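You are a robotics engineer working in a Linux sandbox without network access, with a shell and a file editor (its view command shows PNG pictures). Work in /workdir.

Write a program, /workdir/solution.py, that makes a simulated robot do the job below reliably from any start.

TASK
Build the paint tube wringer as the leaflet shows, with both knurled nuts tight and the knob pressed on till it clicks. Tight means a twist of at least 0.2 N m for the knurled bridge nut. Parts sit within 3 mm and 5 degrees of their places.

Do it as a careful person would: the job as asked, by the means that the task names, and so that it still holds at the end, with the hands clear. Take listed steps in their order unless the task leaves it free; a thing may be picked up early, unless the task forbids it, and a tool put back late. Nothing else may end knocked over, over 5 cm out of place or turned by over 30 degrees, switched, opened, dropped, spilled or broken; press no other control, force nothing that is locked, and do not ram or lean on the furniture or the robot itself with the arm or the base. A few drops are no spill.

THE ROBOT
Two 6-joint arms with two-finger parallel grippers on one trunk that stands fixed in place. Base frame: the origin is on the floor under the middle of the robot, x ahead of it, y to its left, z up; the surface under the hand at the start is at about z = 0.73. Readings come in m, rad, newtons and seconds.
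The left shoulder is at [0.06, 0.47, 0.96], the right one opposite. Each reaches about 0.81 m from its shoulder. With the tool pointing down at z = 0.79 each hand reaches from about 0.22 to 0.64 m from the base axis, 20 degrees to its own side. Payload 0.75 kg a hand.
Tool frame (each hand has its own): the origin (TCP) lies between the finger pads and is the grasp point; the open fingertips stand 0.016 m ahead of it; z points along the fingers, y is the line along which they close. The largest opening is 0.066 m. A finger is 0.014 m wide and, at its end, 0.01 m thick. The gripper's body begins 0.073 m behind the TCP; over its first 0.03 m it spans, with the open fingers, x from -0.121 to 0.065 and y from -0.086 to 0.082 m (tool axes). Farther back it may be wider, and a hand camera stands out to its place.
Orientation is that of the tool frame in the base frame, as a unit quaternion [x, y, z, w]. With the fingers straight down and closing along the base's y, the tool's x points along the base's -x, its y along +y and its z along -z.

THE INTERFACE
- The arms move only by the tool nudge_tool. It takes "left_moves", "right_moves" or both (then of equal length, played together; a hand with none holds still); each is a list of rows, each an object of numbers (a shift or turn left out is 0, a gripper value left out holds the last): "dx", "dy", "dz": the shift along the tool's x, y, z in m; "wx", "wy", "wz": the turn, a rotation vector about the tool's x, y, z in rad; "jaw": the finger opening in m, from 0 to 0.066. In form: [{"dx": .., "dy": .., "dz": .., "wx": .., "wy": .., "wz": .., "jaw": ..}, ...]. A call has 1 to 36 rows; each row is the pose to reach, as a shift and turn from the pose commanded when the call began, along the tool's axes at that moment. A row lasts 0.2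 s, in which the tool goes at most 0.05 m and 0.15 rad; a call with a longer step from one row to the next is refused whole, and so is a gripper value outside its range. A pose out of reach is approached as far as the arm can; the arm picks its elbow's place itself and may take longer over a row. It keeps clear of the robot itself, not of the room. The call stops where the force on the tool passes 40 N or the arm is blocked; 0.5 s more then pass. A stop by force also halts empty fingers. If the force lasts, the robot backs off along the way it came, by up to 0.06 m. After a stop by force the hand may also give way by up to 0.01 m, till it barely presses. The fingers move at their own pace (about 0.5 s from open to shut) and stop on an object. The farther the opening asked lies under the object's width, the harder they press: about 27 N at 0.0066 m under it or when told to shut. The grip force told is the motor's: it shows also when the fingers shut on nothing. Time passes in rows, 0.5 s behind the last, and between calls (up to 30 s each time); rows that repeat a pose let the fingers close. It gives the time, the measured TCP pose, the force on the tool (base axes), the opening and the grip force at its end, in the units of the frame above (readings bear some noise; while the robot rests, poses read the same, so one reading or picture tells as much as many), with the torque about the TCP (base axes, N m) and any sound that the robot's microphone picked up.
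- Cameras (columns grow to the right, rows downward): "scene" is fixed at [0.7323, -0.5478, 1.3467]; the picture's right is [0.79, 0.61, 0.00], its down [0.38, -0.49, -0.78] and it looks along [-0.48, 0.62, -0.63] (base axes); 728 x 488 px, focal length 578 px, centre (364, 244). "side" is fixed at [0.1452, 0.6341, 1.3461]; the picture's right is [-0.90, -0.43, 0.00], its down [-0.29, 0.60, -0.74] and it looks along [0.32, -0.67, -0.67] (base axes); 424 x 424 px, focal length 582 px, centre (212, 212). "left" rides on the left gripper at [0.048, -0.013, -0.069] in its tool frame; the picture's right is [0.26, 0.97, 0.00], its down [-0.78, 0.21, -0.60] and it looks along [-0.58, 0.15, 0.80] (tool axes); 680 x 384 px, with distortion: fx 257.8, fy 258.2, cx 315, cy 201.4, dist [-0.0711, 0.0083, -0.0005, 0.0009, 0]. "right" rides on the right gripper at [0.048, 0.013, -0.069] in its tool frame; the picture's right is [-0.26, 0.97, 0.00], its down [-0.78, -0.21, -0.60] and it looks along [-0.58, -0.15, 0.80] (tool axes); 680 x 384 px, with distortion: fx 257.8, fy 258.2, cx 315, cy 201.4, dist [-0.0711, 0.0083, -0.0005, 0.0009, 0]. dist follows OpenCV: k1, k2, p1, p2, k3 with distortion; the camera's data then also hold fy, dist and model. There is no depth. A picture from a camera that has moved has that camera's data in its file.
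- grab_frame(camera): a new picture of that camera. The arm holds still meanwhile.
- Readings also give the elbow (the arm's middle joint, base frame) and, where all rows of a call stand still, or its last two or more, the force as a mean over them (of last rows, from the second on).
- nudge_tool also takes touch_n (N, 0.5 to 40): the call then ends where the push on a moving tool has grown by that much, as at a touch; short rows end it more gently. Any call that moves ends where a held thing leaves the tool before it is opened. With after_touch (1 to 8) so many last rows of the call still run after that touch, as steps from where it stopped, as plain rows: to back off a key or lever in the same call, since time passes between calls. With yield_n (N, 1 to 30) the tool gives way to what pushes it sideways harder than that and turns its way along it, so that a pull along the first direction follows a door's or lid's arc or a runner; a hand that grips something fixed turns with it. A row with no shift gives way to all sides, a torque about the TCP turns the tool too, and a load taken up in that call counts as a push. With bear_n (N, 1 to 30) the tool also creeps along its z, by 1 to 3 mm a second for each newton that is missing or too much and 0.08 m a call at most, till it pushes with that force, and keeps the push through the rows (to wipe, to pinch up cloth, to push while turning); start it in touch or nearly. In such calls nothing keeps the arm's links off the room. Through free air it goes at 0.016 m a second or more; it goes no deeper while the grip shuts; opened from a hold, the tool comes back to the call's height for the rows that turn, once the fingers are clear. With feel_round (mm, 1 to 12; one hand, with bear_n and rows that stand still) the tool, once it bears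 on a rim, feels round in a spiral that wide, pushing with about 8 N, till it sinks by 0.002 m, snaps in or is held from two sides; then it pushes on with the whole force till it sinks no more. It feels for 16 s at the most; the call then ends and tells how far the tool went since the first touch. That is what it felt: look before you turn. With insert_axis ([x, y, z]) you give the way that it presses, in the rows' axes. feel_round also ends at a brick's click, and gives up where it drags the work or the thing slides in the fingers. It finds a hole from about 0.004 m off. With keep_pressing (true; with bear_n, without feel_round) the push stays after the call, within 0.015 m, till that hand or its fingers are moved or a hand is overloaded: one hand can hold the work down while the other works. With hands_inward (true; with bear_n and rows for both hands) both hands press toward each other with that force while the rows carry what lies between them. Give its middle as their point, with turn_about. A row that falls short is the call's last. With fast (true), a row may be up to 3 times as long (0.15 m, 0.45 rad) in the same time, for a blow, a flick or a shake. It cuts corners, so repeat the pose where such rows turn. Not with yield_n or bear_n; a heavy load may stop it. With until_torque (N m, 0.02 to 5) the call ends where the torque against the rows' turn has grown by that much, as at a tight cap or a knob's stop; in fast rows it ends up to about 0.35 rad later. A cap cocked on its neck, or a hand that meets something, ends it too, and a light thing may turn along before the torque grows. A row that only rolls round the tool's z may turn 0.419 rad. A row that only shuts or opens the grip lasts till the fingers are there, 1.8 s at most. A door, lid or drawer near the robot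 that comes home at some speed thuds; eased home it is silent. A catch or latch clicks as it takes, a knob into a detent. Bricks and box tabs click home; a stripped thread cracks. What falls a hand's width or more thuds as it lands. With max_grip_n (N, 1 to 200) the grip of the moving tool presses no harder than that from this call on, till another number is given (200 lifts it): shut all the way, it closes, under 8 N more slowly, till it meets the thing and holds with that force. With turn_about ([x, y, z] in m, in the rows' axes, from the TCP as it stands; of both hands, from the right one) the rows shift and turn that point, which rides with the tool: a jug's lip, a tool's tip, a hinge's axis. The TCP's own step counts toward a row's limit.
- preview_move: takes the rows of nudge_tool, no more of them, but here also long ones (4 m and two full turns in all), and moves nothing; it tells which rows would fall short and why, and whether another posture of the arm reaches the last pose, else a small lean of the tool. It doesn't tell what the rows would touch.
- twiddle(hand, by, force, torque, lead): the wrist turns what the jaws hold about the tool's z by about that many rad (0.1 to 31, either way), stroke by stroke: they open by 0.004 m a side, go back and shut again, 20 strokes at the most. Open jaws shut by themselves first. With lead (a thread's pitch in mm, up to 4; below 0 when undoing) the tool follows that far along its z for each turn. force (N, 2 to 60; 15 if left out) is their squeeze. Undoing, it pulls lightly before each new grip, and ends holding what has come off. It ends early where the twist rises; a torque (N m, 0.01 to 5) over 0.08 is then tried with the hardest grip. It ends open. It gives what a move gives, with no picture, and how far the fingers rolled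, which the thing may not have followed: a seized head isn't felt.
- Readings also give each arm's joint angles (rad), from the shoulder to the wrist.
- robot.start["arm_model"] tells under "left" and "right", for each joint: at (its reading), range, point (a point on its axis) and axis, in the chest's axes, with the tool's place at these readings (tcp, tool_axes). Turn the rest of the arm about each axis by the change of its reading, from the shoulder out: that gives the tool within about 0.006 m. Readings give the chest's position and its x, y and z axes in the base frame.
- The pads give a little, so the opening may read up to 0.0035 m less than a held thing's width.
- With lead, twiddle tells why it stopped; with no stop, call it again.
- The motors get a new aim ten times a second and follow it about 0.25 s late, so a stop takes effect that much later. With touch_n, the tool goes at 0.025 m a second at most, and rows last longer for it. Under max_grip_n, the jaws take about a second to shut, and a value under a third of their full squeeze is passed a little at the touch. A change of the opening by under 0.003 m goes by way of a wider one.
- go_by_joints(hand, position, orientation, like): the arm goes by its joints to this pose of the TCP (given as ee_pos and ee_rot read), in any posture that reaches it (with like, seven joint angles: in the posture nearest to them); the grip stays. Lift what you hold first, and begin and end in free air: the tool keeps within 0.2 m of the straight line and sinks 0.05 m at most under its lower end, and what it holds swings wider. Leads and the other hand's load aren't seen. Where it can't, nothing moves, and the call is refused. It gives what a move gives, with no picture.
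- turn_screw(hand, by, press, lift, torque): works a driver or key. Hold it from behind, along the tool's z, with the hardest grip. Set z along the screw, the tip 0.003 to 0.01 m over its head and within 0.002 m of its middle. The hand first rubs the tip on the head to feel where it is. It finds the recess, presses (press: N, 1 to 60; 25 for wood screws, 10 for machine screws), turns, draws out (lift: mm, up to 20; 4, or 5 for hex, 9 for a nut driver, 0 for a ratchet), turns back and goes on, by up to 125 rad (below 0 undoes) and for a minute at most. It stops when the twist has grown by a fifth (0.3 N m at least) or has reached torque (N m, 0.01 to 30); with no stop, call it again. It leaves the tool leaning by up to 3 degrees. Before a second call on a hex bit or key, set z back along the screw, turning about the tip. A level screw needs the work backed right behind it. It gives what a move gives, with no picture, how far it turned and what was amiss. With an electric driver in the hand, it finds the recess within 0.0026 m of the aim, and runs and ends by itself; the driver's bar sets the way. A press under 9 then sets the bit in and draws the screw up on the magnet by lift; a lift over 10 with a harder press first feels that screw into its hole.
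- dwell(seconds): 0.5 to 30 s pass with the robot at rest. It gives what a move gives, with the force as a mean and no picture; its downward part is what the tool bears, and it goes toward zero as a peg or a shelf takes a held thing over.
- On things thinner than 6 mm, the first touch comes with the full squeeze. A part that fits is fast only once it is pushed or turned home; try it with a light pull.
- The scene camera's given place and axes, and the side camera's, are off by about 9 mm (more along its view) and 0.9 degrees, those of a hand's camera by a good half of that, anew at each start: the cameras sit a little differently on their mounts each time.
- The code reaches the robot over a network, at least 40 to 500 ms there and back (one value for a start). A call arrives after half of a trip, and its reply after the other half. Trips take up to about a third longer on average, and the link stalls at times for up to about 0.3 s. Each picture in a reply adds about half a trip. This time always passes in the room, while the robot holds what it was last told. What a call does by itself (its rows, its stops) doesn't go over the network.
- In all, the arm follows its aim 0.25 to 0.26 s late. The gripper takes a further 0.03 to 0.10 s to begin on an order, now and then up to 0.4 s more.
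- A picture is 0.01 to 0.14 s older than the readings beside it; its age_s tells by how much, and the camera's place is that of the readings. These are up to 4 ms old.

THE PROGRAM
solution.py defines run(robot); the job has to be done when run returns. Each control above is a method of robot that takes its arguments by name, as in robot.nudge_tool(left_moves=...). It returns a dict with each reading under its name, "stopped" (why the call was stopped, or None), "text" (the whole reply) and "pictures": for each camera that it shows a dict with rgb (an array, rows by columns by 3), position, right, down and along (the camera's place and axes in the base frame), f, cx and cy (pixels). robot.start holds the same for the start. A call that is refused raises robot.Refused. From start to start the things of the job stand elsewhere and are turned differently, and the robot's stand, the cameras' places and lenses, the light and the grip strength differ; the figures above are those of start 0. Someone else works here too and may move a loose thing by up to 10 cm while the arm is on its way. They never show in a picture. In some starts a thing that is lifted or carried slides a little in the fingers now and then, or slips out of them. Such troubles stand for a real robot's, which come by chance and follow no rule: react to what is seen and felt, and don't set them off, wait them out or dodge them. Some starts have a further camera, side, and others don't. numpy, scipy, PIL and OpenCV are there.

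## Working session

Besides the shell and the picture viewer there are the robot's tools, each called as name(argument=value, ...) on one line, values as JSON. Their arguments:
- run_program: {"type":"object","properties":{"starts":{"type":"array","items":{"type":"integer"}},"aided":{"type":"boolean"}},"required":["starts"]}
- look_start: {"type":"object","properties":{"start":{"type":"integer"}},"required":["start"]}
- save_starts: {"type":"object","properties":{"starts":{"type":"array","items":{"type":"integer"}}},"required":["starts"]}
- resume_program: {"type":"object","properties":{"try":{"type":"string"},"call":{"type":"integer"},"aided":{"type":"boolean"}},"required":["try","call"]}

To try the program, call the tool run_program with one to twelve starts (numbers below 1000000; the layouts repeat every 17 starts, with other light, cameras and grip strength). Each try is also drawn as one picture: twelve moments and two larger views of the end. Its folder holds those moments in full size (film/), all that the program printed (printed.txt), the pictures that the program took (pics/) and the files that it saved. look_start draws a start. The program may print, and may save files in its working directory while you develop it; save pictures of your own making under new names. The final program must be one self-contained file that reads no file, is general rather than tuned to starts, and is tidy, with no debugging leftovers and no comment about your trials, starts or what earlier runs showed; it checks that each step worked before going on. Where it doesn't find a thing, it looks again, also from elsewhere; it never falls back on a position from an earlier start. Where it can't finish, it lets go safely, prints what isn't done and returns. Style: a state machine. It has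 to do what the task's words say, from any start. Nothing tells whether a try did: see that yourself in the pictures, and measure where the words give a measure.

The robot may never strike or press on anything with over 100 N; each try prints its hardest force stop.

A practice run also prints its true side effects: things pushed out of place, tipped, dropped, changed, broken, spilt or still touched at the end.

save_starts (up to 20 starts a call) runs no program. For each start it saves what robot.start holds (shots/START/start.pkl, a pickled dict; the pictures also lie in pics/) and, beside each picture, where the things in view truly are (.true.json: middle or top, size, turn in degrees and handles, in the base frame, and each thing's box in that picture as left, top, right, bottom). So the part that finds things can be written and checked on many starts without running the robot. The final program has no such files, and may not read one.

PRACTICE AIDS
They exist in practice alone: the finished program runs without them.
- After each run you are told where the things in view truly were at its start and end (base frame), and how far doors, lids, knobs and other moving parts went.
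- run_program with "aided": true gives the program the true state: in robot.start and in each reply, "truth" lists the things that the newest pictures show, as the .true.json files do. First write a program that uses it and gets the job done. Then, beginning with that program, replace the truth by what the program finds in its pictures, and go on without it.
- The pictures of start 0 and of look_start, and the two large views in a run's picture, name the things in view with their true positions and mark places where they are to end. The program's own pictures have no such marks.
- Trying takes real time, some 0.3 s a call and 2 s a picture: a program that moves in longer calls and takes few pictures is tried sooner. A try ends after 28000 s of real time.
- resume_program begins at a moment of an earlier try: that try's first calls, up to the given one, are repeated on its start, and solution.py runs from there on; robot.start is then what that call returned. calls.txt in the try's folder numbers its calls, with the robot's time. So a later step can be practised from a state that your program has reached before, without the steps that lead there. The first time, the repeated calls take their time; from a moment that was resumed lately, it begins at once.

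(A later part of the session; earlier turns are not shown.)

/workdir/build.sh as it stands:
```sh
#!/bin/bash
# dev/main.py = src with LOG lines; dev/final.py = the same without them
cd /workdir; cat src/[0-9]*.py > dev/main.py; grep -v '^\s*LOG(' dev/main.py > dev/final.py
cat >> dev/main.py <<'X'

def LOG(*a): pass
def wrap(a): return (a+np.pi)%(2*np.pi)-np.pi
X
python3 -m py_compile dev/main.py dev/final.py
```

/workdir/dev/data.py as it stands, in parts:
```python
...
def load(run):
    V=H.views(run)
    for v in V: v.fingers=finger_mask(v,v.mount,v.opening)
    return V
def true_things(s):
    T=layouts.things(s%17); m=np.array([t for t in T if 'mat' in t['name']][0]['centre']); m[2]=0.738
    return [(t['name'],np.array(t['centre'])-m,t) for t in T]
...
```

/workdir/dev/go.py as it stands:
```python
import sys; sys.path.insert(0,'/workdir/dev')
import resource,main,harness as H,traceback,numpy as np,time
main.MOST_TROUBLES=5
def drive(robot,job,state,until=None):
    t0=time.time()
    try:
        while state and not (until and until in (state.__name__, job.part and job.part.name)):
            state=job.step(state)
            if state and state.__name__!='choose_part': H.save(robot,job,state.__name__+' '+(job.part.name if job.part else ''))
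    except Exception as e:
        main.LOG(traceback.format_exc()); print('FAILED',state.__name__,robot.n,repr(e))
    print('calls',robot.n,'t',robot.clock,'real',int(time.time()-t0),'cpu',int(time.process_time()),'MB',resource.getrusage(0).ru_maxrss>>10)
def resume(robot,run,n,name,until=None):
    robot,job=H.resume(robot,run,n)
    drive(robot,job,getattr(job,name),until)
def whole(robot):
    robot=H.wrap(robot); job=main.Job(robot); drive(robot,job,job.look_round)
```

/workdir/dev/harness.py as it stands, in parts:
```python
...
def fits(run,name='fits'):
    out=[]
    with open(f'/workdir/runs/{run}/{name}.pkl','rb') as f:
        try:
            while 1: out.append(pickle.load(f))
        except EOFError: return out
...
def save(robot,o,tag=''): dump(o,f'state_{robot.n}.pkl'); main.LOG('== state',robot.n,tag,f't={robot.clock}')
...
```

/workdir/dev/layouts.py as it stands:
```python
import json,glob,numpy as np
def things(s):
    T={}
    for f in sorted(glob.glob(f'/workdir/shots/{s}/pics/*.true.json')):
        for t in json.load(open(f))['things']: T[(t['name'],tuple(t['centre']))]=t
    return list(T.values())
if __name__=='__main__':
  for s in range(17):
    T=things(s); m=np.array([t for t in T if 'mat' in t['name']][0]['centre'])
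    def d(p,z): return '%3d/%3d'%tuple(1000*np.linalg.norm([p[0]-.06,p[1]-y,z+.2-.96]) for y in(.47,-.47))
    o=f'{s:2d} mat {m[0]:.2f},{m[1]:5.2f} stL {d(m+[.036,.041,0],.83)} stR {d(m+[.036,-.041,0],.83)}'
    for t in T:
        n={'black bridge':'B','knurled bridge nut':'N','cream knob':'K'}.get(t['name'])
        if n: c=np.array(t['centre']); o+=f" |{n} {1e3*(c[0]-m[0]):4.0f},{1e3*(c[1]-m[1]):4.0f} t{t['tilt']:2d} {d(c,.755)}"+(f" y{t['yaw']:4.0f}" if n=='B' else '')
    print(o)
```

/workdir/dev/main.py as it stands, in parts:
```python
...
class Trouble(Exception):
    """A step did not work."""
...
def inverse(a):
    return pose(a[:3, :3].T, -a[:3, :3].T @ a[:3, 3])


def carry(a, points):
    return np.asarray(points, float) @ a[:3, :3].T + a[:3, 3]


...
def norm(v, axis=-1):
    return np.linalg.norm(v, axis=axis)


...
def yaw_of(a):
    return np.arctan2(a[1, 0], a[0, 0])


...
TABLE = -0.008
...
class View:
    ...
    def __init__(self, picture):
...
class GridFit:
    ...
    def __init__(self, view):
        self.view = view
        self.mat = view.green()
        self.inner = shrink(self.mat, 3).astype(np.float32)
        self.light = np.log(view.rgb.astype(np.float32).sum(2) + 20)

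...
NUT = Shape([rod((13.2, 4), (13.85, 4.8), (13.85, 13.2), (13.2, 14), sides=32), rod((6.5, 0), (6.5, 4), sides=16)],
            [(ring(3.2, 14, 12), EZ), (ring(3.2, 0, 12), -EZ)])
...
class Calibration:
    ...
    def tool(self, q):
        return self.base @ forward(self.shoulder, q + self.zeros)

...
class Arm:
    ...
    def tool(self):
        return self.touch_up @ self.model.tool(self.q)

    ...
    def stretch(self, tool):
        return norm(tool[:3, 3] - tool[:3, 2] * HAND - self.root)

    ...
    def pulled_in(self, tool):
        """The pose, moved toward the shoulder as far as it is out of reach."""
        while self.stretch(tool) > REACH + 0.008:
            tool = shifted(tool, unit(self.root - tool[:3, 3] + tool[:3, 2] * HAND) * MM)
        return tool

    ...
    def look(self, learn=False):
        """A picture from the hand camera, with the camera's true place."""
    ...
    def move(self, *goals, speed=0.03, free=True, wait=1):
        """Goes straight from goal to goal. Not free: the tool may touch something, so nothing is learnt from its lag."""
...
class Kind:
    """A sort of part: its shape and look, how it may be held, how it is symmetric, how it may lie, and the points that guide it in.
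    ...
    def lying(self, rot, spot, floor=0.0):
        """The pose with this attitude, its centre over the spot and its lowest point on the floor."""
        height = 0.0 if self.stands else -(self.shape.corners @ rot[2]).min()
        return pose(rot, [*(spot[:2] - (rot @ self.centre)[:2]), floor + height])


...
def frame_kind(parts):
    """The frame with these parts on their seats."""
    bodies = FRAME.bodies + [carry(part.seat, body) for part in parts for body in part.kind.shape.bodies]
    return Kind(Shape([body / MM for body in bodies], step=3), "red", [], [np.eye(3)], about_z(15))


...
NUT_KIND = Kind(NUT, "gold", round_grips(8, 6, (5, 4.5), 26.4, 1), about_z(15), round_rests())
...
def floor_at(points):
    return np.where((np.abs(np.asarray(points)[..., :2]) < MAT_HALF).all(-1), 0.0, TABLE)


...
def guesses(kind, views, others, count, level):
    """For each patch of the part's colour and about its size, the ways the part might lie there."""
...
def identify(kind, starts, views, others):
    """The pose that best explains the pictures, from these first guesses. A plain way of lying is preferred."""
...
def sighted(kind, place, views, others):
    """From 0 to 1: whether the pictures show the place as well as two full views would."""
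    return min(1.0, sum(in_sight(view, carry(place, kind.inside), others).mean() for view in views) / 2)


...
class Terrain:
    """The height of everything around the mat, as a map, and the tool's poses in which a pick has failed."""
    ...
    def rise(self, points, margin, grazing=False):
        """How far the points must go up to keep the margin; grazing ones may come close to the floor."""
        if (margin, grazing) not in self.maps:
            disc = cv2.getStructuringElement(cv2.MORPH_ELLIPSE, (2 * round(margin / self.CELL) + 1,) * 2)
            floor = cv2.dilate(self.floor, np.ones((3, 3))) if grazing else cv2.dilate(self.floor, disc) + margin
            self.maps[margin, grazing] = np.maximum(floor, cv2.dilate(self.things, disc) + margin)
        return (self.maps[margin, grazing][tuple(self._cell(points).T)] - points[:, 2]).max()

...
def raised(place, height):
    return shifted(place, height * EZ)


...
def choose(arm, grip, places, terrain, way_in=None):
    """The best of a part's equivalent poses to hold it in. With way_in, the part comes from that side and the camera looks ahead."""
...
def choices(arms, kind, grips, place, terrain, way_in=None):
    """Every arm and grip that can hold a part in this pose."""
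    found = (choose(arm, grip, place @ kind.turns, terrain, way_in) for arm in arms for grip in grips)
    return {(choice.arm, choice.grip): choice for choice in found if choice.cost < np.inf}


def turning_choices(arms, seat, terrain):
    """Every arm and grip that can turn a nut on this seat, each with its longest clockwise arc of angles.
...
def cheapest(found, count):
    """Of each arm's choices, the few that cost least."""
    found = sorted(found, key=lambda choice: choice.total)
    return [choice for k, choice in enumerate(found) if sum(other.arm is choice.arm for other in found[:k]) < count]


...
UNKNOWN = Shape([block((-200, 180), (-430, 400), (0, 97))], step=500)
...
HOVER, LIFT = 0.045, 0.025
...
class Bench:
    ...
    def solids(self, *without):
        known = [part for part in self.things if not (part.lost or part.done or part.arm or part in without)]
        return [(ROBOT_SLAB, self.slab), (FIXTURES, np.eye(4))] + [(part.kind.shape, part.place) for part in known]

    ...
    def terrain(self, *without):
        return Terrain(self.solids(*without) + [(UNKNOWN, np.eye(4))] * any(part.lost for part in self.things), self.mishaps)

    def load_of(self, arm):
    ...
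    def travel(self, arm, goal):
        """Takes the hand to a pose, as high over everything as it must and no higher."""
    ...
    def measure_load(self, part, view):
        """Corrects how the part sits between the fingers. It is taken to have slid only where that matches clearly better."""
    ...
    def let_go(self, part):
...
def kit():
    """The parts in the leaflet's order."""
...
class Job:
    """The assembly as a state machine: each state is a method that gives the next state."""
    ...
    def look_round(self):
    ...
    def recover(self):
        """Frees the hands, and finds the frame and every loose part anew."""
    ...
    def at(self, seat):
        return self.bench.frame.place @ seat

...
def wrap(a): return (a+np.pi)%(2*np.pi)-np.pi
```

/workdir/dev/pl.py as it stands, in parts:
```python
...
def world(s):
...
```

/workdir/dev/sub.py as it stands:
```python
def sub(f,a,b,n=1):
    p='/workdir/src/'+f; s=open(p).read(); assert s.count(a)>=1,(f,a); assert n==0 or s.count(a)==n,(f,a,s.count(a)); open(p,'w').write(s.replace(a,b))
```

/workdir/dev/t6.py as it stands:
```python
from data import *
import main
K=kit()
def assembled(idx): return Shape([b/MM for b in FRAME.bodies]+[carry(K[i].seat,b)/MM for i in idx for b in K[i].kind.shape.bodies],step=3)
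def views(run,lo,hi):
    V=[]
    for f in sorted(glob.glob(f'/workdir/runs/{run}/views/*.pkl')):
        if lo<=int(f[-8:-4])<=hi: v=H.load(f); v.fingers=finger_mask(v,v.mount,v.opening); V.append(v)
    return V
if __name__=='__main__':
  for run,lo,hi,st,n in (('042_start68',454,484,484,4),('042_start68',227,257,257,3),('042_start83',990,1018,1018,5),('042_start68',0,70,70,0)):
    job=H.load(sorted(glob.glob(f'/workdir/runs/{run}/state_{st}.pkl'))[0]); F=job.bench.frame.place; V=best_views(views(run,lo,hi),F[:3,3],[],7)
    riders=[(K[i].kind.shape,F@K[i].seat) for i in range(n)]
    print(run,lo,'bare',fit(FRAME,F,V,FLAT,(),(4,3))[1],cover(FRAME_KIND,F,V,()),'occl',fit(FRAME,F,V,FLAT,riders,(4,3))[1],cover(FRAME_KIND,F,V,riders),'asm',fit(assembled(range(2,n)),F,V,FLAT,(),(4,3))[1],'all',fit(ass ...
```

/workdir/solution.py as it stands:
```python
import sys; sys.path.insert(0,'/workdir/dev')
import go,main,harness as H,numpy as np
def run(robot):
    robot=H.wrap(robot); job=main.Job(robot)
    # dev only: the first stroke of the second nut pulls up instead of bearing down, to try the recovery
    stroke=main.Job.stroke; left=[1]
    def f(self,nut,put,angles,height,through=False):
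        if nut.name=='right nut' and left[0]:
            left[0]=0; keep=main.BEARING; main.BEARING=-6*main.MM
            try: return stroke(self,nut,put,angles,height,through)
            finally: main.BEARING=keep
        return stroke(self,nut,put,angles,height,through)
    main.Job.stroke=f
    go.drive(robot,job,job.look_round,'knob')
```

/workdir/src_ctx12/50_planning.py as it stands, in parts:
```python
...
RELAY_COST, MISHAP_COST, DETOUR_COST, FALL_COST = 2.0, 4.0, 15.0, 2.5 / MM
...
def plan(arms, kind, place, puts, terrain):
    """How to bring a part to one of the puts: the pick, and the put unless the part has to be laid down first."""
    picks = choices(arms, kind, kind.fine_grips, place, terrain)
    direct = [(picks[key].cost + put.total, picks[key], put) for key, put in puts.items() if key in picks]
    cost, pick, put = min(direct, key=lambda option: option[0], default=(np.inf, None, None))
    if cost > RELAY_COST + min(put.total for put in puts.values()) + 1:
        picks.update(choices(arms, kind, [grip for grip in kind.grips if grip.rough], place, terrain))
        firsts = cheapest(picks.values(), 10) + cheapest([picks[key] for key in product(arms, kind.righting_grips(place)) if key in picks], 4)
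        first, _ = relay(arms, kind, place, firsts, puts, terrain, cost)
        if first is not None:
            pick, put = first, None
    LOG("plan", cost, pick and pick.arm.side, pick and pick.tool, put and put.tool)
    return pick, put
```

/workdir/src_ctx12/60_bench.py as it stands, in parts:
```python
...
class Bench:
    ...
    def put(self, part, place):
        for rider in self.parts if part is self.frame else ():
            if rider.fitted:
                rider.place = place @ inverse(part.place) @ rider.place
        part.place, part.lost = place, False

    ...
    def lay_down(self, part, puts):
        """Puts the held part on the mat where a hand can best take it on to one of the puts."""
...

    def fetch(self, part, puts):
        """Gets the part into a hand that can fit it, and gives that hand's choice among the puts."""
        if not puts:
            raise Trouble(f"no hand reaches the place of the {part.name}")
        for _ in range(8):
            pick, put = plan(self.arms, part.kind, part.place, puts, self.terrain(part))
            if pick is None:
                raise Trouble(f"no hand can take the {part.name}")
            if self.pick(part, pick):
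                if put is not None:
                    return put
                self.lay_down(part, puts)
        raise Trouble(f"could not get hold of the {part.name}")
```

```bash
cd /workdir; sed -n 1,131p src/50_planning.py; cd dev; python3 - <<'X'
from data import *
import main
for s in (173,179,181,185):
    F=[f for f in H.fits(f'053_start{s}') if f[1]=='FRAME']; last={}
    for f in F:
        if f[0] not in last or f[4]>last[f[0]][4]: last[f[0]]=f
    o=[];p=None
    for n,f in last.items():
        v=np.array([f[3][0,3]*1e3,f[3][1,3]*1e3,np.degrees(yaw_of(f[3]))])
        if p is None or np.abs(v-p).max()>1: o.append(f'{n}:{v[0]:.1f},{v[1]:.1f},{v[2]:.1f}°'); p=v
    print(s,' '.join(o))
X
```

```text
# ---------------------------------------------------------------------------------------------- room to move

def skin(body, step):
    """Points spread over the surface of a convex body."""
    points = []
    for a, b, c in body[ConvexHull(body).simplices]:
        n = int(max(norm(b - a), norm(c - a), norm(c - b)) / step * 1.5) + 1
        points += [a + (b - a) * i / n + (c - a) * j / n for i in range(n + 1) for j in range(n + 1 - i)]
    points = np.concatenate([body, points])
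    return np.concatenate([body, points[np.unique((points / step).round(), axis=0, return_index=True)[1]]])


PALM = MM * np.concatenate([skin(body, 9) for body in (
    block((-24, 24), (-86, 86), (-100, -73)), block((22, 66), (-32, 32), (-95, -69)), rod((42, -100), (42, -235), sides=12),
    prism([(-24, -80), (-112, -92), (-122, -100), (-122, -122), (-80, -140), (-24, -140)], (-24, 24)))])
ONE_FINGER = np.concatenate([skin(body.reshape(-1, 3), 4 * MM) for body in [PAD] + [finger(0, 1)[k:k + 2] for k in range(1, len(FINGER) - 1)]])
RELEASE = 9 * MM
RELEASE_HEIGHTS = np.array([0, 3, 6, 10]) * MM
RELAY_COST, MISHAP_COST, DETOUR_COST, FALL_COST = 2.0, 4.0, 15.0, 2.5 / MM
ALIKE = np.array([0.012, 0.012, 0.012, 0.2, 0.2, 0.2])
ROOMY_SPOT = np.array([-0.1, -0.08])
ARC_STEP = 0.135


def fingers(opening):
    one = ONE_FINGER + [0, opening / 2, 0]
    return np.concatenate([one, one * [1, -1, 1]])


class Terrain:
    """The height of everything around the mat, as a map, and the tool's poses in which a pick has failed."""

    CELL, CORNER, SIZE = 0.002, np.array([-0.5, -0.6]), (460, 600)
    LEAFLET_FOOT, LEAFLET_SLOPE, LEAFLET_TOP = 0.18, 2.1, 0.27
    MARGINS = ((6 * MM, 16 * MM, 0.0), (4 * MM, 10 * MM, 0.7), (2 * MM, 4 * MM, 3.0))

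    def __init__(self, solids, mishaps=()):
        self.mishaps = mishaps
        self.cells = self.CORNER + self.CELL * np.moveaxis(np.indices(self.SIZE), 0, -1)
        self.floor = floor_at(self.cells).astype(np.float32)
        leaflet = np.minimum((self.cells[..., 0] - self.LEAFLET_FOOT) * self.LEAFLET_SLOPE, self.LEAFLET_TOP)
        self.things = np.where(leaflet > 0, leaflet, -1).astype(np.float32)
        self.maps = {}
        for shape, place in solids:
            for body, planes in zip(shape.bodies, shape.planes):
                self._add(carry(place, body), planes @ inverse(place))

    def _add(self, corners, planes):
        low, high = self._cell(corners.min(0)), self._cell(corners.max(0)) + 1
        area = np.s_[low[0]:high[0], low[1]:high[1]]
        slope = np.where(np.abs(planes[:, 2]) < 1e-4, 1e-4, planes[:, 2])
        level = -(self.cells[area] @ planes[:, :2].T + planes[:, 3] - 0.5 * MM) / slope
        top, bottom = level[..., slope > 0].min(-1), level[..., slope < 0].max(-1)
        self.things[area] = np.maximum(self.things[area], np.where(top >= bottom, top, -1))

    def _cell(self, points):
        return np.clip(((points[..., :2] - self.CORNER) / self.CELL).round().astype(int), 0, np.array(self.SIZE) - 1)

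    def rise(self, points, margin, grazing=False):
        """How far the points must go up to keep the margin; grazing ones may come close to the floor."""
        if (margin, grazing) not in self.maps:
            disc = cv2.getStructuringElement(cv2.MORPH_ELLIPSE, (2 * round(margin / self.CELL) + 1,) * 2)
            floor = cv2.dilate(self.floor, np.ones((3, 3))) if grazing else cv2.dilate(self.floor, disc) + margin
            self.maps[margin, grazing] = np.maximum(floor, cv2.dilate(self.things, disc) + margin)
        return (self.maps[margin, grazing][tuple(self._cell(points).T)] - points[:, 2]).max()

    def tightness(self, tools, opening):
        """A cost for how closely the hand passes other things at these poses; infinite where it would touch."""
        tips, palm = (np.concatenate([carry(tool, points) for tool in tools]) for points in (fingers(opening), PALM))
        for tip_margin, palm_margin, cost in self.MARGINS:
            if self.rise(tips, tip_margin, grazing=True) <= 0 and self.rise(palm, palm_margin) <= 0:
                return cost
        return np.inf

    def wariness(self, tool):
        return MISHAP_COST * sum(norm(gap(tool, mishap) / ALIKE) < 1 for mishap in self.mishaps)


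def backed(tool, distance):
    return shifted(tool, -distance * tool[:3, 2])


def raised(place, height):
    return shifted(place, height * EZ)


def awkwardness(arm, tool):
    """A cost for nearing full stretch, the shoulder's stop or a straight wrist, for jaws that close aslant and for a twisted wrist."""
    q = arm.joints(tool)
    nearness = np.array([(arm.stretch(tool) - 0.555) / 0.025, (q[1] - 1.13) / 0.04, (0.45 - q[4]) / 0.15])
    return (nearness.clip(0) ** 2).sum() + 6 * tool[2, 1] ** 2 + 0.05 * norm(q[[3, 5]])


class Choice:
    """An arm, a grip, and the tool's pose for them."""

    def __init__(self, cost, arm, grip, tool):
        self.cost, self.arm, self.grip, self.tool = cost, arm, grip, tool
        self.arc = None

    @property
    def total(self):
        return self.cost + self.grip.cost


def choose(arm, grip, places, terrain, way_in=None):
    """The best of a part's equivalent poses to hold it in. With way_in, the part comes from that side and the camera looks ahead."""
    best = Choice(np.inf, arm, grip, None)
    tools = places @ grip.tool
    tools = [tool for tool in tools[tools[:, 2, 2] < -0.4]
             if (way_in is None or (tool @ arm.model.mount)[:3, 2] @ way_in < 0) and arm.reaches(tool)]
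    for cost, _, tool in sorted((awkwardness(arm, t) + terrain.wariness(t), i, t) for i, t in enumerate(tools)):
        if cost >= best.cost:
            break
        path = [backed(tool, distance) for distance in (0, 0.008, 0.02, 0.045)]
        opening = grip.opening
        if way_in is not None:
            path += [shifted(tool, way_in * distance) for distance in (0.02, 0.04)]
            opening = grip.width + RELEASE
        cost += terrain.tightness(path, opening)
        if cost < best.cost and all(arm.reaches(step, REACH + 0.008, 0.18) for step in path):
            best = Choice(cost, arm, grip, tool)
    return best


def choices(arms, kind, grips, place, terrain, way_in=None):
    """Every arm and grip that can hold a part in this pose."""
    found = (choose(arm, grip, place @ kind.turns, terrain, way_in) for arm in arms for grip in grips)
    return {(choice.arm, choice.grip): choice for choice in found if choice.cost < np.inf}


173 89:0.2,0.4,0.0° 272:-0.3,1.9,1.3° 292:-0.2,3.2,2.8° 321:-0.8,4.4,3.9° 358:-0.6,6.0,5.5° 636:0.6,6.1,6.2°
179 87:0.0,0.3,0.1° 443:-3.2,-1.2,-2.6° 461:-4.2,-2.1,-3.7° 472:-5.8,-2.8,-5.2° 501:-6.9,-3.5,-6.3° 517:-8.8,-4.2,-8.2° 664:-10.1,-4.5,-9.2°
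181 90:-0.1,-0.3,-0.1° 269:0.7,1.1,0.5° 391:1.8,1.0,0.7° 594:193.3,-427.9,-87.9°
185 90:-0.2,-0.1,0.2° 183:0.6,-0.6,-0.9° 406:1.1,-0.2,0.2° 548:1.7,-1.7,0.8° 594:2.4,-2.7,1.2° 694:3.9,-3.6,2.4°
```

```bash
cd /workdir/dev; cat pr.py; python3 - <<'X'
from data import *
for s in range(17):
    T=true_things(s); m=[t for t in layouts.things(s) if 'mat' in t['name']][0]['centre']
    print(s,np.round(m[:2],3).tolist(),[(np.round(c*1e3).tolist(),t.get('yaw'),t.get('size')) for n,c,t in T if 'leaf' in n])
X
ls ../runs/053_start181/film
```

```text
# plans the righting of overturned parts at random places: pr.py KIND ATTITUDE N [seed]
from pl import *
import main
name,att,N=sys.argv[1],sys.argv[2],int(sys.argv[3]); rng=np.random.default_rng(int(sys.argv[4]) if len(sys.argv)>4 else 0)
lean=lambda t:np.degrees(angle_between(t[:3,2],-EZ))
K=[p.seat for p in kit()]
for i in range(N):
    s=int(rng.integers(17)); L,R,P,fixed,m=world(s); key={'nut':'nut1'}.get(name,name); kind,p0=P.pop(key)
    P['steel']=(STEEL_KIND,K[0]); P['brass']=(BRASS_KIND,K[1])
    if name!='bridge': P['bridge']=(BRIDGE_KIND,K[2])
    T=Terrain(fixed+[(FRAME,np.eye(4))]+[(k.shape,p) for k,p in P.values()])
    rot={'edge':rot_y(np.pi/2*rng.choice([-1,1])),'back':rot_y(np.pi),'up':BRIDGE_REST if name=='bridge' else np.eye(3)}[att]
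    for _ in range(1000):
        xy=p0[:3,3]+np.r_[rng.normal(0,.04,2),0]; place=kind.lying(rot_z(rng.uniform(0,7))@rot,xy,floor_at(xy)); pts=carry(place,kind.shape.points)
        if T.rise(pts+[0,0,1e-4],.003,True)<=0 and (xy+m)[0]>.2: break
    place=kind.squared(place)
    S={'bridge':K[2],'nut':K[3],'knob':shifted(K[5],[0,-.003,0])}[name]
    puts=turning_choices([L,R],S,T) if kind is NUT_KIND else choices([L,R],kind,kind.fine_grips,S,T,-EY if name=='knob' else EZ)
    o=f'{s:2d} {H.fmt(place)}'; t0=time.time(); cost=[0]; main.LOG=lambda *a: cost.__setitem__(0,min(a[1],cost[0]) if a[0]=='plan' else a[1]) 
    for k in range(5):
        cost[0]=1e9; pk,put=plan([L,R],kind,place,puts,T)
        if pk is None: o+=' NONE'; break
        o+=f' | {cost[0]:.0f} {pk.arm.side[0]}{lean(pk.tool):.0f}'
        if put is not None: o+=f'>{lean(put.tool):.0f} OK'; break
        _,spot=relay([L,R],kind,place,[Choice(0,pk.arm,pk.grip,pk.tool)],puts,T)
        place=kind.squared(kind.at_rest(spot)); o+=f'>{lean(spot@pk.grip.tool):.0f} ({place[0,3]*1e3:.0f},{place[1,3]*1e3:.0f} z{place[2,2]:.1f})'
    print(o,f'{time.time()-t0:.0f}s',flush=True)
0 [0.39, 0.03] [([311.0, -85.0, 125.0], -95.0, [0.42, 0.193, 0.265])]
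1 [0.44, 0.03] []
2 [0.49, 0.08] []
3 [0.34, 0.03] [([297.0, 88.0, 125.0], -89.0, [0.42, 0.193, 0.265])]
4 [0.39, 0.08] [([303.0, 36.0, 125.0], -89.0, [0.42, 0.193, 0.265])]
5 [0.34, 0.13] [([312.0, -32.0, 125.0], -96.0, [0.42, 0.193, 0.265])]
6 [0.44, 0.03] []
7 [0.44, -0.07] [([307.0, -47.0, 125.0], -92.0, [0.42, 0.193, 0.265])]
8 [0.34, 0.13] [([318.0, -52.0, 125.0], -100.0, [0.42, 0.193, 0.265])]
9 [0.49, 0.18] [([284.0, 0.0, 125.0], -90.0, [0.42, 0.193, 0.265])]
10 [0.49, 0.18] [([310.0, 77.0, 125.0], -86.0, [0.42, 0.193, 0.265])]
11 [0.49, -0.02] []
12 [0.44, 0.08] []
13 [0.39, 0.08] [([319.0, 46.0, 125.0], -80.0, [0.42, 0.193, 0.265])]
14 [0.44, 0.03] []
15 [0.44, -0.02] [([306.0, -9.0, 125.0], -86.0, [0.42, 0.193, 0.265])]
16 [0.44, 0.13] []
00_0s.png
01_44s.png
02_95s.png
03_148s.png
04_243s.png
05_335s.png
06_426s.png
07_592s.png
08_814s.png
09_1013s.png
10_1188s.png
11_1386s.png
```

View /workdir/runs/053_start181/film.png

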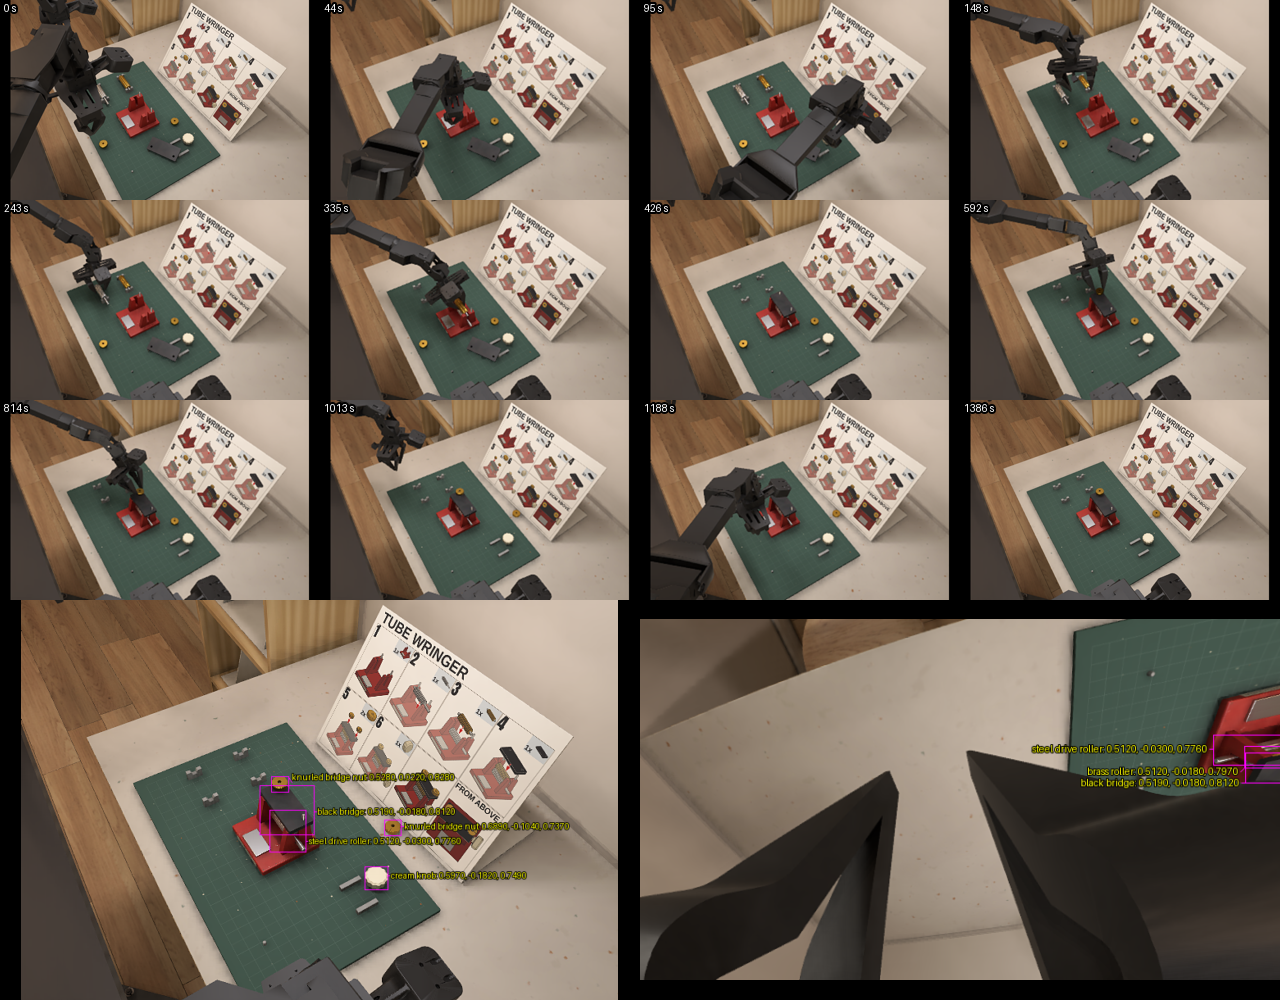

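```bash
cd /workdir/dev; cat > um.py <<'X'
# map of where a lying nut can be picked: um.py "[layouts]" ; '#' blocked by a thing, digit = least cost, 'L' only with the leaflet moved back, '.' none
from pl import *
import main
K=[p.seat for p in kit()]
G=[g for g in NUT_KIND.grips if g.tool[2,2]<0 and abs(g.tool[2,1])<.01 and g.rough and -g.tool[2,2]>.45]
G=[g for g in NUT_KIND.grips[21:21+(len(NUT_KIND.grips)-21)//4] if abs(g.tool[2,1])<float(sys.argv[2])]
G=sorted(G,key=lambda g:g.cost)
for s in eval(sys.argv[1]):
    L,R,P,fixed,m=world(s); S=fixed+[(frame_kind(kit()[:3]).shape,np.eye(4))]
    T=Terrain(S); print('layout',s,m[:2],len(G))
    for x in np.arange(.235,-.22,-.025):
        Terrain.LEAFLET_FOOT=max(.18,x+.025); T2=Terrain(S); Terrain.LEAFLET_FOOT=.18; o=''
        for y in np.arange(.35,-.36,-.025):
            xy=np.array([x,y,0]); pl=NUT_KIND.lying(np.eye(3),xy,floor_at(xy)); pts=carry(pl,NUT.points)
            if T2.rise(pts+[0,0,.0085],.0,True)>0: o+='#'; continue
            def ok(T): return any(choose(a,g,pl@NUT_KIND.turns,T).cost<np.inf for g in G for a in (L,R) if norm(a.root-xy)<.8)
            o+='o' if x<.19 and ok(T) else 'L' if x>.155 and ok(T2) else '.'
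        print(f'{x*1e3:5.0f} {o}',flush=True)
X
(timeout 550 python3 um.py "[9,1]" 0.01 > /tmp/a.txt &); time timeout 550 python3 um.py "[11,0]" 0.01; sleep 5; cat /tmp/a.txt
```

```text
layout 11 [ 0.5 -0. ] 58
  235 LLLLLLLL............LLLLLLLLL
  210 LLLLLLLLL.........LLLLLLLLLLL
  185 LLLLLLLLLL........LLLLLLLLLLL
  160 oooooooooooo....ooooooooooooo
  135 oooooooooooo....ooooooooooooo
  110 ooooooooooooo..oooooooooooooo
   85 oooooooooooo.....ooo#o#oooooo
   60 ooooo##o##oo#####ooo#o#oooooo
   35 ooooo##o##oo######ooooooooooo
   10 oooooooooooo######ooooooooooo
  -15 oooooooooooo#####oooooooooooo
  -40 ooooo##o##oo#####oooooooooooo
  -65 ooooo##o##oo#####oooooooooooo
  -90 ooooooooooooooooooooo#ooooooo
 -115 oooooooooooooooooooo##ooooooo
 -140 ooooooooooooooooooooooooooooo
 -165 ooooooooooooooooooooooooooooo
 -190 ooooooooooooooooooooooooooooo
 -215 ooooooooooooooooooooooooooooo
layout 0 [0.4 0. ] 58
  235 LLLLLLLLLLLLLLLLLLLLLLLLLLLLL
  210 LLLLLLLLLLLLLLLLLLLLLLLLLLLLL
  185 LLLLLLLLLLLLLLL..LLLLLLLLLLLL
  160 oooooooooooooooooooooooooLooo
  135 oooooooooooooo.oooooooooooooo
  110 ooooooooooooooooooooooooooooo
   85 oooooooooooooo..oooo#o#oooooo
   60 ooooo##o##oo#####ooo#o#oooooo
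   35 ooooo##o##oo######ooooooooooo
   10 oooooooooooo######ooooooooooo
  -15 oooooooooooo#####oooooooooooo
  -40 ooooo##o##oo#####oooooooooooo
  -65 ooooo##o##oo#####oooooooooooo
  -90 ooooooooooooooooooooo#ooooooo
 -115 oooooooooooooooooooo##ooooooo
 -140 ooooooooooooooooooooooooooooo
 -165 ooooooooooooooooooooooooooooo
 -190 ooooooooooooooooooooooooooooo
 -215 #############################
layout 9 [0.5 0.2] 58
  235 LLLLLLLLLLLLLLLL............L
  210 LLLLLLLLLLLLLLLLL.........LLL
  185 LLLLLLLLLLLLLLL...........LLL
  160 oooooooooooooooLo......ooLooo
  135 oooooooooooooo.....o.oooooooo
  110 oooooooooooooooo...oooooooooo
   85 ooooooooooooooo.o..o#o#oooooo
   60 ooooo##o##oo#####.o.#o#oooooo
   35 ooooo##o##oo######ooooooooooo
   10 oooooooooooo######ooooooooooo
  -15 oooooooooooo#####oooooooooooo
  -40 ooooo##o##oo#####oooooooooooo
  -65 ooooo##o##oo#####oooooooooooo
  -90 ooooooooooooooooooooo#ooooooo
 -115 oooooooooooooooooooo##ooooooo
 -140 ooooooooooooooooooooooooooooo
 -165 ooooooooooooooooooooooooooooo
 -190 ooooooooooooooooooooooooooooo
 -215 ooooooooooooooooooooooooooooo
layout 1 [0.4 0. ] 58
  235 LLLLLLLLLLLLL......LLLLLLLLLL
  210 LLLLLLLLLLLLLL...LLLLLLLLLLLL
  185 LLLLLLLLLLLLL.....LLLLLLLLLLL
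  160 oooooooooooooo..oooooooooLooo
  135 oooooooooooooo.oooooooooooooo
  110 ooooooooooooooooooooooooooooo
   85 ooooooooooooo....ooo#o#oooooo
   60 ooooo##o##oo#####ooo#o#oooooo
   35 ooooo##o##oo######ooooooooooo
   10 oooooooooooo######ooooooooooo
  -15 oooooooooooo#####oooooooooooo
  -40 ooooo##o##oo#####oooooooooooo
  -65 ooooo##o##oo#####oooooooooooo
  -90 ooooooooooooooooooooo#ooooooo
 -115 oooooooooooooooooooo##ooooooo
 -140 ooooooooooooooooooooooooooooo
 -165 ooooooooooooooooooooooooooooo
 -190 ooooooooooooooooooooooooooooo
 -215 ooooooooooooooooooooooooooooo
real	2m42.029s
user	2m39.932s
sys	0m0.423s
```

```bash
cd /workdir/dev; python3 - <<'X'
from sub import sub
f='50_planning.py'
sub(f,'''    """The height of everything around the mat, as a map, and the tool's poses in which a pick has failed."""
''','''    """The height of everything around the mat, as a map, and the tool's poses in which a pick has failed.
    The leaflet is taken to lean close behind the mat, or behind the parts that lie farther out than that."""
''')
sub(f,'''    LEAFLET_FOOT, LEAFLET_SLOPE, LEAFLET_TOP = 0.18, 2.1, 0.27
''','''    LEAFLET_FOOT, LEAFLET_GAP, LEAFLET_SLOPE, LEAFLET_TOP = 0.18, 0.025, 2.1, 0.27
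''')
sub(f,'''    def __init__(self, solids, mishaps=()):
''','''    def __init__(self, solids, mishaps=(), farthest=0.0):
''')
sub(f,'''        leaflet = np.minimum((self.cells[..., 0] - self.LEAFLET_FOOT) * self.LEAFLET_SLOPE, self.LEAFLET_TOP)
''','''        foot = max(self.LEAFLET_FOOT, farthest + self.LEAFLET_GAP)
        leaflet = np.minimum((self.cells[..., 0] - foot) * self.LEAFLET_SLOPE, self.LEAFLET_TOP)
''')
f='60_bench.py'
sub(f,'''        return Terrain(self.solids(*without) + [(UNKNOWN, np.eye(4))] * any(part.lost for part in self.things), self.mishaps)
''','''        unknown = [(UNKNOWN, np.eye(4))] * any(part.lost for part in self.things)
        farthest = max((carry(part.place, part.kind.centre)[0] for part in self.things if not part.lost), default=0.0)
        return Terrain(self.solids(*without) + unknown, self.mishaps, farthest)
''')
X
cd ..; ./build.sh; cd dev; cat > /tmp/h.py <<'X'
from data import *
import main,time
job=H.load('/workdir/runs/053_start181/state_569.pkl'); b=job.bench; nut=job.part; print(H.fmt(nut.place))
main.LOG=lambda *a: print(*map(H.fmt,a))
T=b.terrain(nut); c=choices(b.arms,NUT_KIND,NUT_KIND.grips,nut.place,T)
for ch in cheapest(c.values(),4): print(ch.arm.side,round(ch.total,1),H.fmt(ch.tool),round(ch.tool[2,1],2),ch.arm.stretch(ch.tool))
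if not c:
    for name,S in (('no knob',b.solids(nut,b.parts[5])),('no frame',b.solids(nut,b.frame)),('none',b.solids(nut,b.frame,b.parts[5])[:1])):
        c=choices(b.arms,NUT_KIND,NUT_KIND.grips,nut.place,Terrain(S,(),0.2)); print(name,len(c))
        for ch in cheapest(c.values(),2): print(ch.arm.side,round(ch.total,1),H.fmt(ch.tool),round(ch.tool[2,1],2),ch.arm.stretch(ch.tool))
X
PYTHONPATH=.:$PYTHONPATH python3 /tmp/h.py; grep -n "Terrain(" ../src/*.py
```

```text
<199.6,-83.8,-8.0 y0 t0>
no knob 5
right 10.2 <187.1,-91.0,14.9 y-150 t44> -0.0 0.5795199247983902
right 10.3 <188.4,-90.2,12.4 y-150 t46> -0.0 0.5769439104715274
no frame 0
none 7
right 9.5 <187.1,-91.0,14.9 y-150 t44> -0.0 0.5795199247983902
right 10.3 <188.4,-90.2,12.4 y-150 t46> -0.0 0.5769439104715274
../src/60_bench.py:62:        return Terrain(self.solids(*without) + unknown, self.mishaps, farthest)
../src/60_bench.py:190:                possible = partial(self.could_lie, part.kind, Terrain(self.solids()))
../src/60_bench.py:318:        _, spot = relay(self.arms, part.kind, part.place, [hold], puts, Terrain(self.solids(), self.mishaps))
```

```bash
cd /workdir/dev; cat > t19.py <<'X'
# first search with a longer search area: all candidates beyond the mat's far edge, whatever their rank
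from t6 import *
import time
main.Kind.twins=()
main.SEARCH_AREA=np.stack(np.meshgrid(np.arange(-0.2,0.215,main.SEARCH_CELL),np.arange(-0.43,0.4,main.SEARCH_CELL),[0.008],indexing="ij"),-1)[:,:,0]
for run in sys.argv[1:]:
    st=sorted(int(f.split('_')[-1][:-4]) for f in glob.glob(f'/workdir/runs/{run}/state_*.pkl'))[0]
    job=H.load(f'/workdir/runs/{run}/state_{st}.pkl'); b=job.bench; V=[v for v in views(run,0,st) if v.located][-36:]; o=''
    for p in (b.frame,*b.parts[:4],b.parts[5]):
        kind={'frame':frame_kind([])}.get(p.name,p.kind); others=b.solids(*[q for q in b.things if q.kind is p.kind]); o+=f' |{p.name[:3]}'
        for k,st in enumerate(guesses(kind,V,others,5,0.0)):
            if st and st[0][0,3]>0.17:
                pl,s=identify(kind,st,V,others); o+=f' #{k}({pl[0,3]*1e3:.0f}){s*sighted(kind,pl,V,others):.2f}'
    print(run[4:],int(run.split('start')[1])%17,o,flush=True)
X
(timeout 560 python3 t19.py 049_start145 049_start162 049_start144 049_start149 053_start173 049_start142 053_start179 049_start155 > /tmp/a.txt 2>&1 &); timeout 560 python3 t19.py 049_start146 049_start163 049_start143 049_start147 049_start151 049_start154 053_start181 053_start185; sleep 10; cat /tmp/a.txt
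```

```text
start146 10  |fra |ste |bra |bri |lef |kno
start163 10  |fra |ste |bra |bri |lef |kno
start143 7  |fra |ste |bra |bri |lef |kno
start147 11  |fra |ste |bra |bri |lef |kno
start151 15  |fra |ste #4(174)0.16 |bra |bri |lef |kno
start154 1  |fra |ste |bra |bri |lef |kno
start181 11  |fra |ste |bra |bri |lef |kno
start185 15  |fra |ste #4(181)0.34 |bra |bri |lef |kno
start145 9  |fra |ste |bra |bri |lef |kno
start162 9  |fra |ste |bra |bri |lef |kno #1(211)0.23 #2(200)0.16 #3(211)0.26 #4(218)0.23
start144 8  |fra |ste |bra |bri |lef |kno
start149 13  |fra |ste |bra |bri |lef |kno
start173 3  |fra |ste |bra |bri |lef |kno
start142 6  |fra |ste |bra |bri |lef |kno
start179 9  |fra |ste |bra |bri |lef |kno
start155 2  |fra |ste |bra |bri |lef |kno
```

```bash
cd /workdir/dev; python3 - <<'X'
from sub import sub
sub('50_planning.py','''    if cost > RELAY_COST + min(put.total for put in puts.values()) + 1:''','''    if cost > RELAY_COST + min((put.total for put in puts.values()), default=0.0) + 1:''')
f='60_bench.py'
sub(f,'''            if pick is None:
                raise Trouble(f"no hand can take the {part.name}")
            if self.pick(part, pick):
''','''            if pick is None:
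                self.make_room(part, puts)
            elif self.pick(part, pick):
''')
sub(f,'''    def fetch(self, part, puts):
''','''    def make_room(self, part, puts):
        """Shifts the loose part that keeps the hands from this one."""
        for other in self.parts:
            if not (other is part or other.fitted) and plan(self.arms, part.kind, part.place, puts, self.terrain(part, other))[0]:
                pick, _ = plan(self.arms, other.kind, other.place, {}, self.terrain(other))
                if pick is not None:
                    if self.pick(other, pick):
                        self.lay_down(other, {})
                    return
        raise Trouble(f"no hand can take the {part.name}")

    def fetch(self, part, puts):
''')
X
cd ..; ./build.sh; dev/rs.sh 053_start181 569 start_nut; cat solution.py
```

```text
import sys; sys.path.insert(0,'/workdir/dev')
import go
def run(robot):
    go.resume(robot,'053_start181',569,'start_nut','')
```

resume_program(try="053_start181", call=569, aided=true)

```text
start 181: the program ran to its end; ended at 1339 s after 74 calls; force stops 0; side effects: none; picture: runs/054_start181/film.png
truly, at the start (base frame, m): steel drive roller middle [0.43, 0.143, 0.753], turned 0.0 degrees; brass roller middle [0.53, 0.155, 0.753], turned 0.0 degrees; black bridge middle [0.509, -0.171, 0.746], turned 122.0 degrees; knurled bridge nut middle [0.599, -0.097, 0.745], turned 52.0 degrees; knurled bridge nut middle [0.347, -0.053, 0.745], turned 133.0 degrees; cream knob middle [0.597, -0.182, 0.749], turned -157.0 degrees; wringer frame middle [0.493, -0.02, 0.784], turned -90.0 degrees; wringer work mat middle [0.49, -0.02, 0.743], turned -90.0 degrees
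truly, at the end (base frame, m): steel drive roller middle [0.513, -0.031, 0.776], turned -1.0 degrees; brass roller middle [0.513, -0.019, 0.797], turned -1.0 degrees; black bridge middle [0.52, -0.019, 0.812], turned -91.0 degrees; knurled bridge nut middle [0.564, -0.078, 0.749], turned 58.0 degrees; knurled bridge nut middle [0.689, -0.031, 0.744], turned -180.0 degrees; cream knob middle [0.385, -0.096, 0.749], turned -111.0 degrees
Trouble: no hand can take the right nut
Trouble: no hand can take the right nut
Not done: right nut, knob
calls 643 t 1338.4 real 137 cpu 49 MB 201
```

```bash
cd /workdir; grep -v "candidates\|unlocated" runs/054_start181/log.txt | cut -c1-170 | head -60
```

```text
569 relay inf
569 plan inf None None None
569 relay 17.4
569 plan inf right <187.1,-91.0,14.9 y-150 t44> None
569 relay 18.5
569 plan inf right <104.9,-162.4,23.3 y-172 t15> None
572 measure knob [0.4 0.1 -0.4|-0.1 0.2 1.6] 0.562
575   settle [0.301 -0.72 -0.173] 0.791
575 at grip knob [-0.3 0.7 0.2|0.1 0.1 -0.1]
578 load knob [-0.2 0.2 -0.4|-0.4 -0.2 0.0] 0.354 0.356 0.0372
578 relay 18.3
578 lay knob <-105.0,-75.0,0.0 y53 t0>
580 load knob [1.6 0.4 -0.5|-0.9 2.8 0.1] 0.417 0.468 0.0369
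583 laid [-0.2 -0.3 -0.0|0.0 0.1 -0.1]
586 relay 16.8
586 plan inf right <187.1,-91.0,14.9 y-150 t44> None
589 measure right nut [4.6 0.9 0.2|-0.1 0.2 -0.0] 0.108
595 found right nut <199.4,-2.7,5.2 y0 t90> 0.609
595 relay inf
595 plan inf None None None
595 relay inf
595 plan inf None None None
595 TROUBLE no hand can take the right nut
595 == state 595 recover right nut t=1203.9
634 found frame <2.9,1.6,0.0 y-1 t0> 0.416
634 found right nut <199.0,-2.9,5.9 y0 t90> 0.621
634 found knob <-105.2,-75.7,0.0 y-0 t0> 0.649
634 == state 634 start_nut right nut t=1301.6
634 relay inf
634 plan inf None None None
634 relay inf
634 plan inf None None None
634 TROUBLE no hand can take the right nut
634 == state 634 give_up right nut t=1301.6
```

View /workdir/runs/054_start181/film.png

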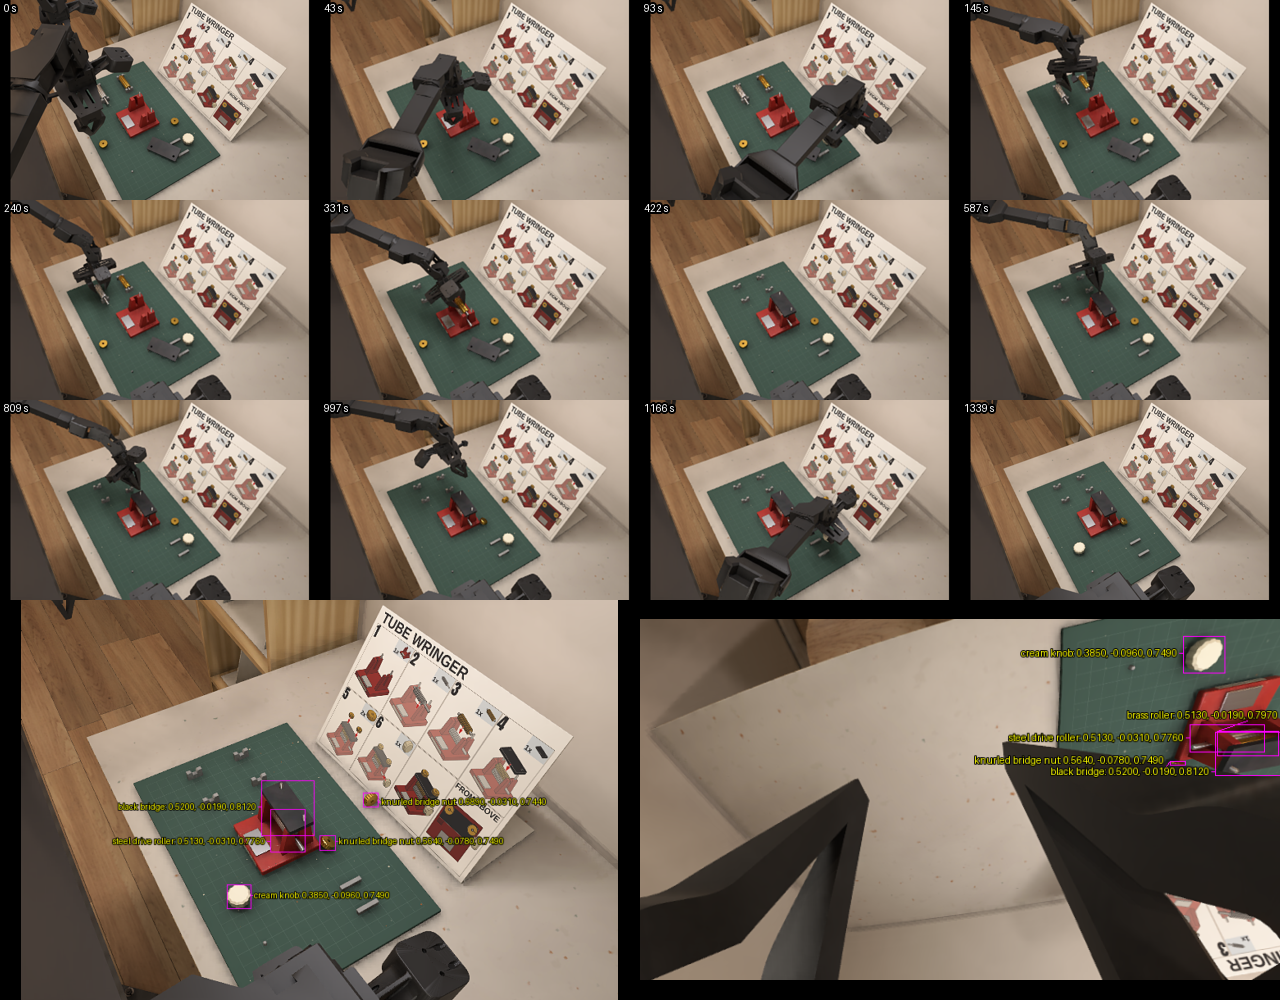

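```bash
cd /workdir; cat > dev/gut.py <<'X'
# stages a nut in the gap between mat and leaflet, then lets the program find and fetch it
import sys; sys.path.insert(0,'/workdir/dev')
import main,harness as H,numpy as np,traceback
from main import *
def stage(b,nut,spots):
    for xy in spots:
        target=NUT_KIND.lying(np.eye(3),np.array(xy),TABLE)
        for _ in range(3):
            T=Terrain(b.solids(nut),(),xy[0]); puts=choices(b.arms,NUT_KIND,[g for g in NUT_KIND.grips if abs(g.tool[2,1])<.01],target,T,None)
            if not puts: break
            picks=choices(b.arms,NUT_KIND,{k[1] for k in puts},nut.place,T); both=[k for k in puts if k in picks]
            if not both:
                pk,_=plan(b.arms,NUT_KIND,nut.place,puts,T)
                if pk is None: break
                if b.pick(nut,pk): b.lay_down(nut,puts)
                continue
            k=min(both,key=lambda k:puts[k].total+picks[k].cost)
            if not b.pick(nut,picks[k]): continue
            arm=k[0]; spot=puts[k].tool@inverse(k[1].tool)
            b.travel(arm,arm.pulled_in(raised(spot,LIFT)@inverse(nut.held))); b.measure_load(nut,arm.look())
            for above in (0.012,0.004,0.0): arm.move(raised(spot,above)@inverse(nut.held),speed=0.006,free=above>0)
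            b.let_go(nut); print('staged at',xy); return True
def run(robot):
    robot=H.wrap(robot); job=Job(robot); job.look_round(); b=job.bench
    nut=min(b.parts[3:5],key=lambda p:norm(p.place[:2,3]-[.1,-.1]))
    try:
        for spots in ([(.196,-.1),(.196,-.13),(.19,-.2)],[(.19,.12),(.19,.2)]):
            if not stage(b,nut,spots): print('not staged'); continue
            job.recover(); nut=max(b.parts[3:5],key=lambda p:p.place[0,3]); print('found',H.fmt(nut.place)); H.save(robot,job,'staged')
            put=b.fetch(nut,turning_choices(b.arms,job.at(nut.seat),b.terrain(nut))); print('fetched',put.arm.side,robot.n)
            b.lay_down(nut,{})
    except Exception: print(traceback.format_exc()[-400:])
X
printf "import sys; sys.path.insert(0,'/workdir/dev')\nfrom gut import run\n" > solution.py
```

```text
(no output)
```

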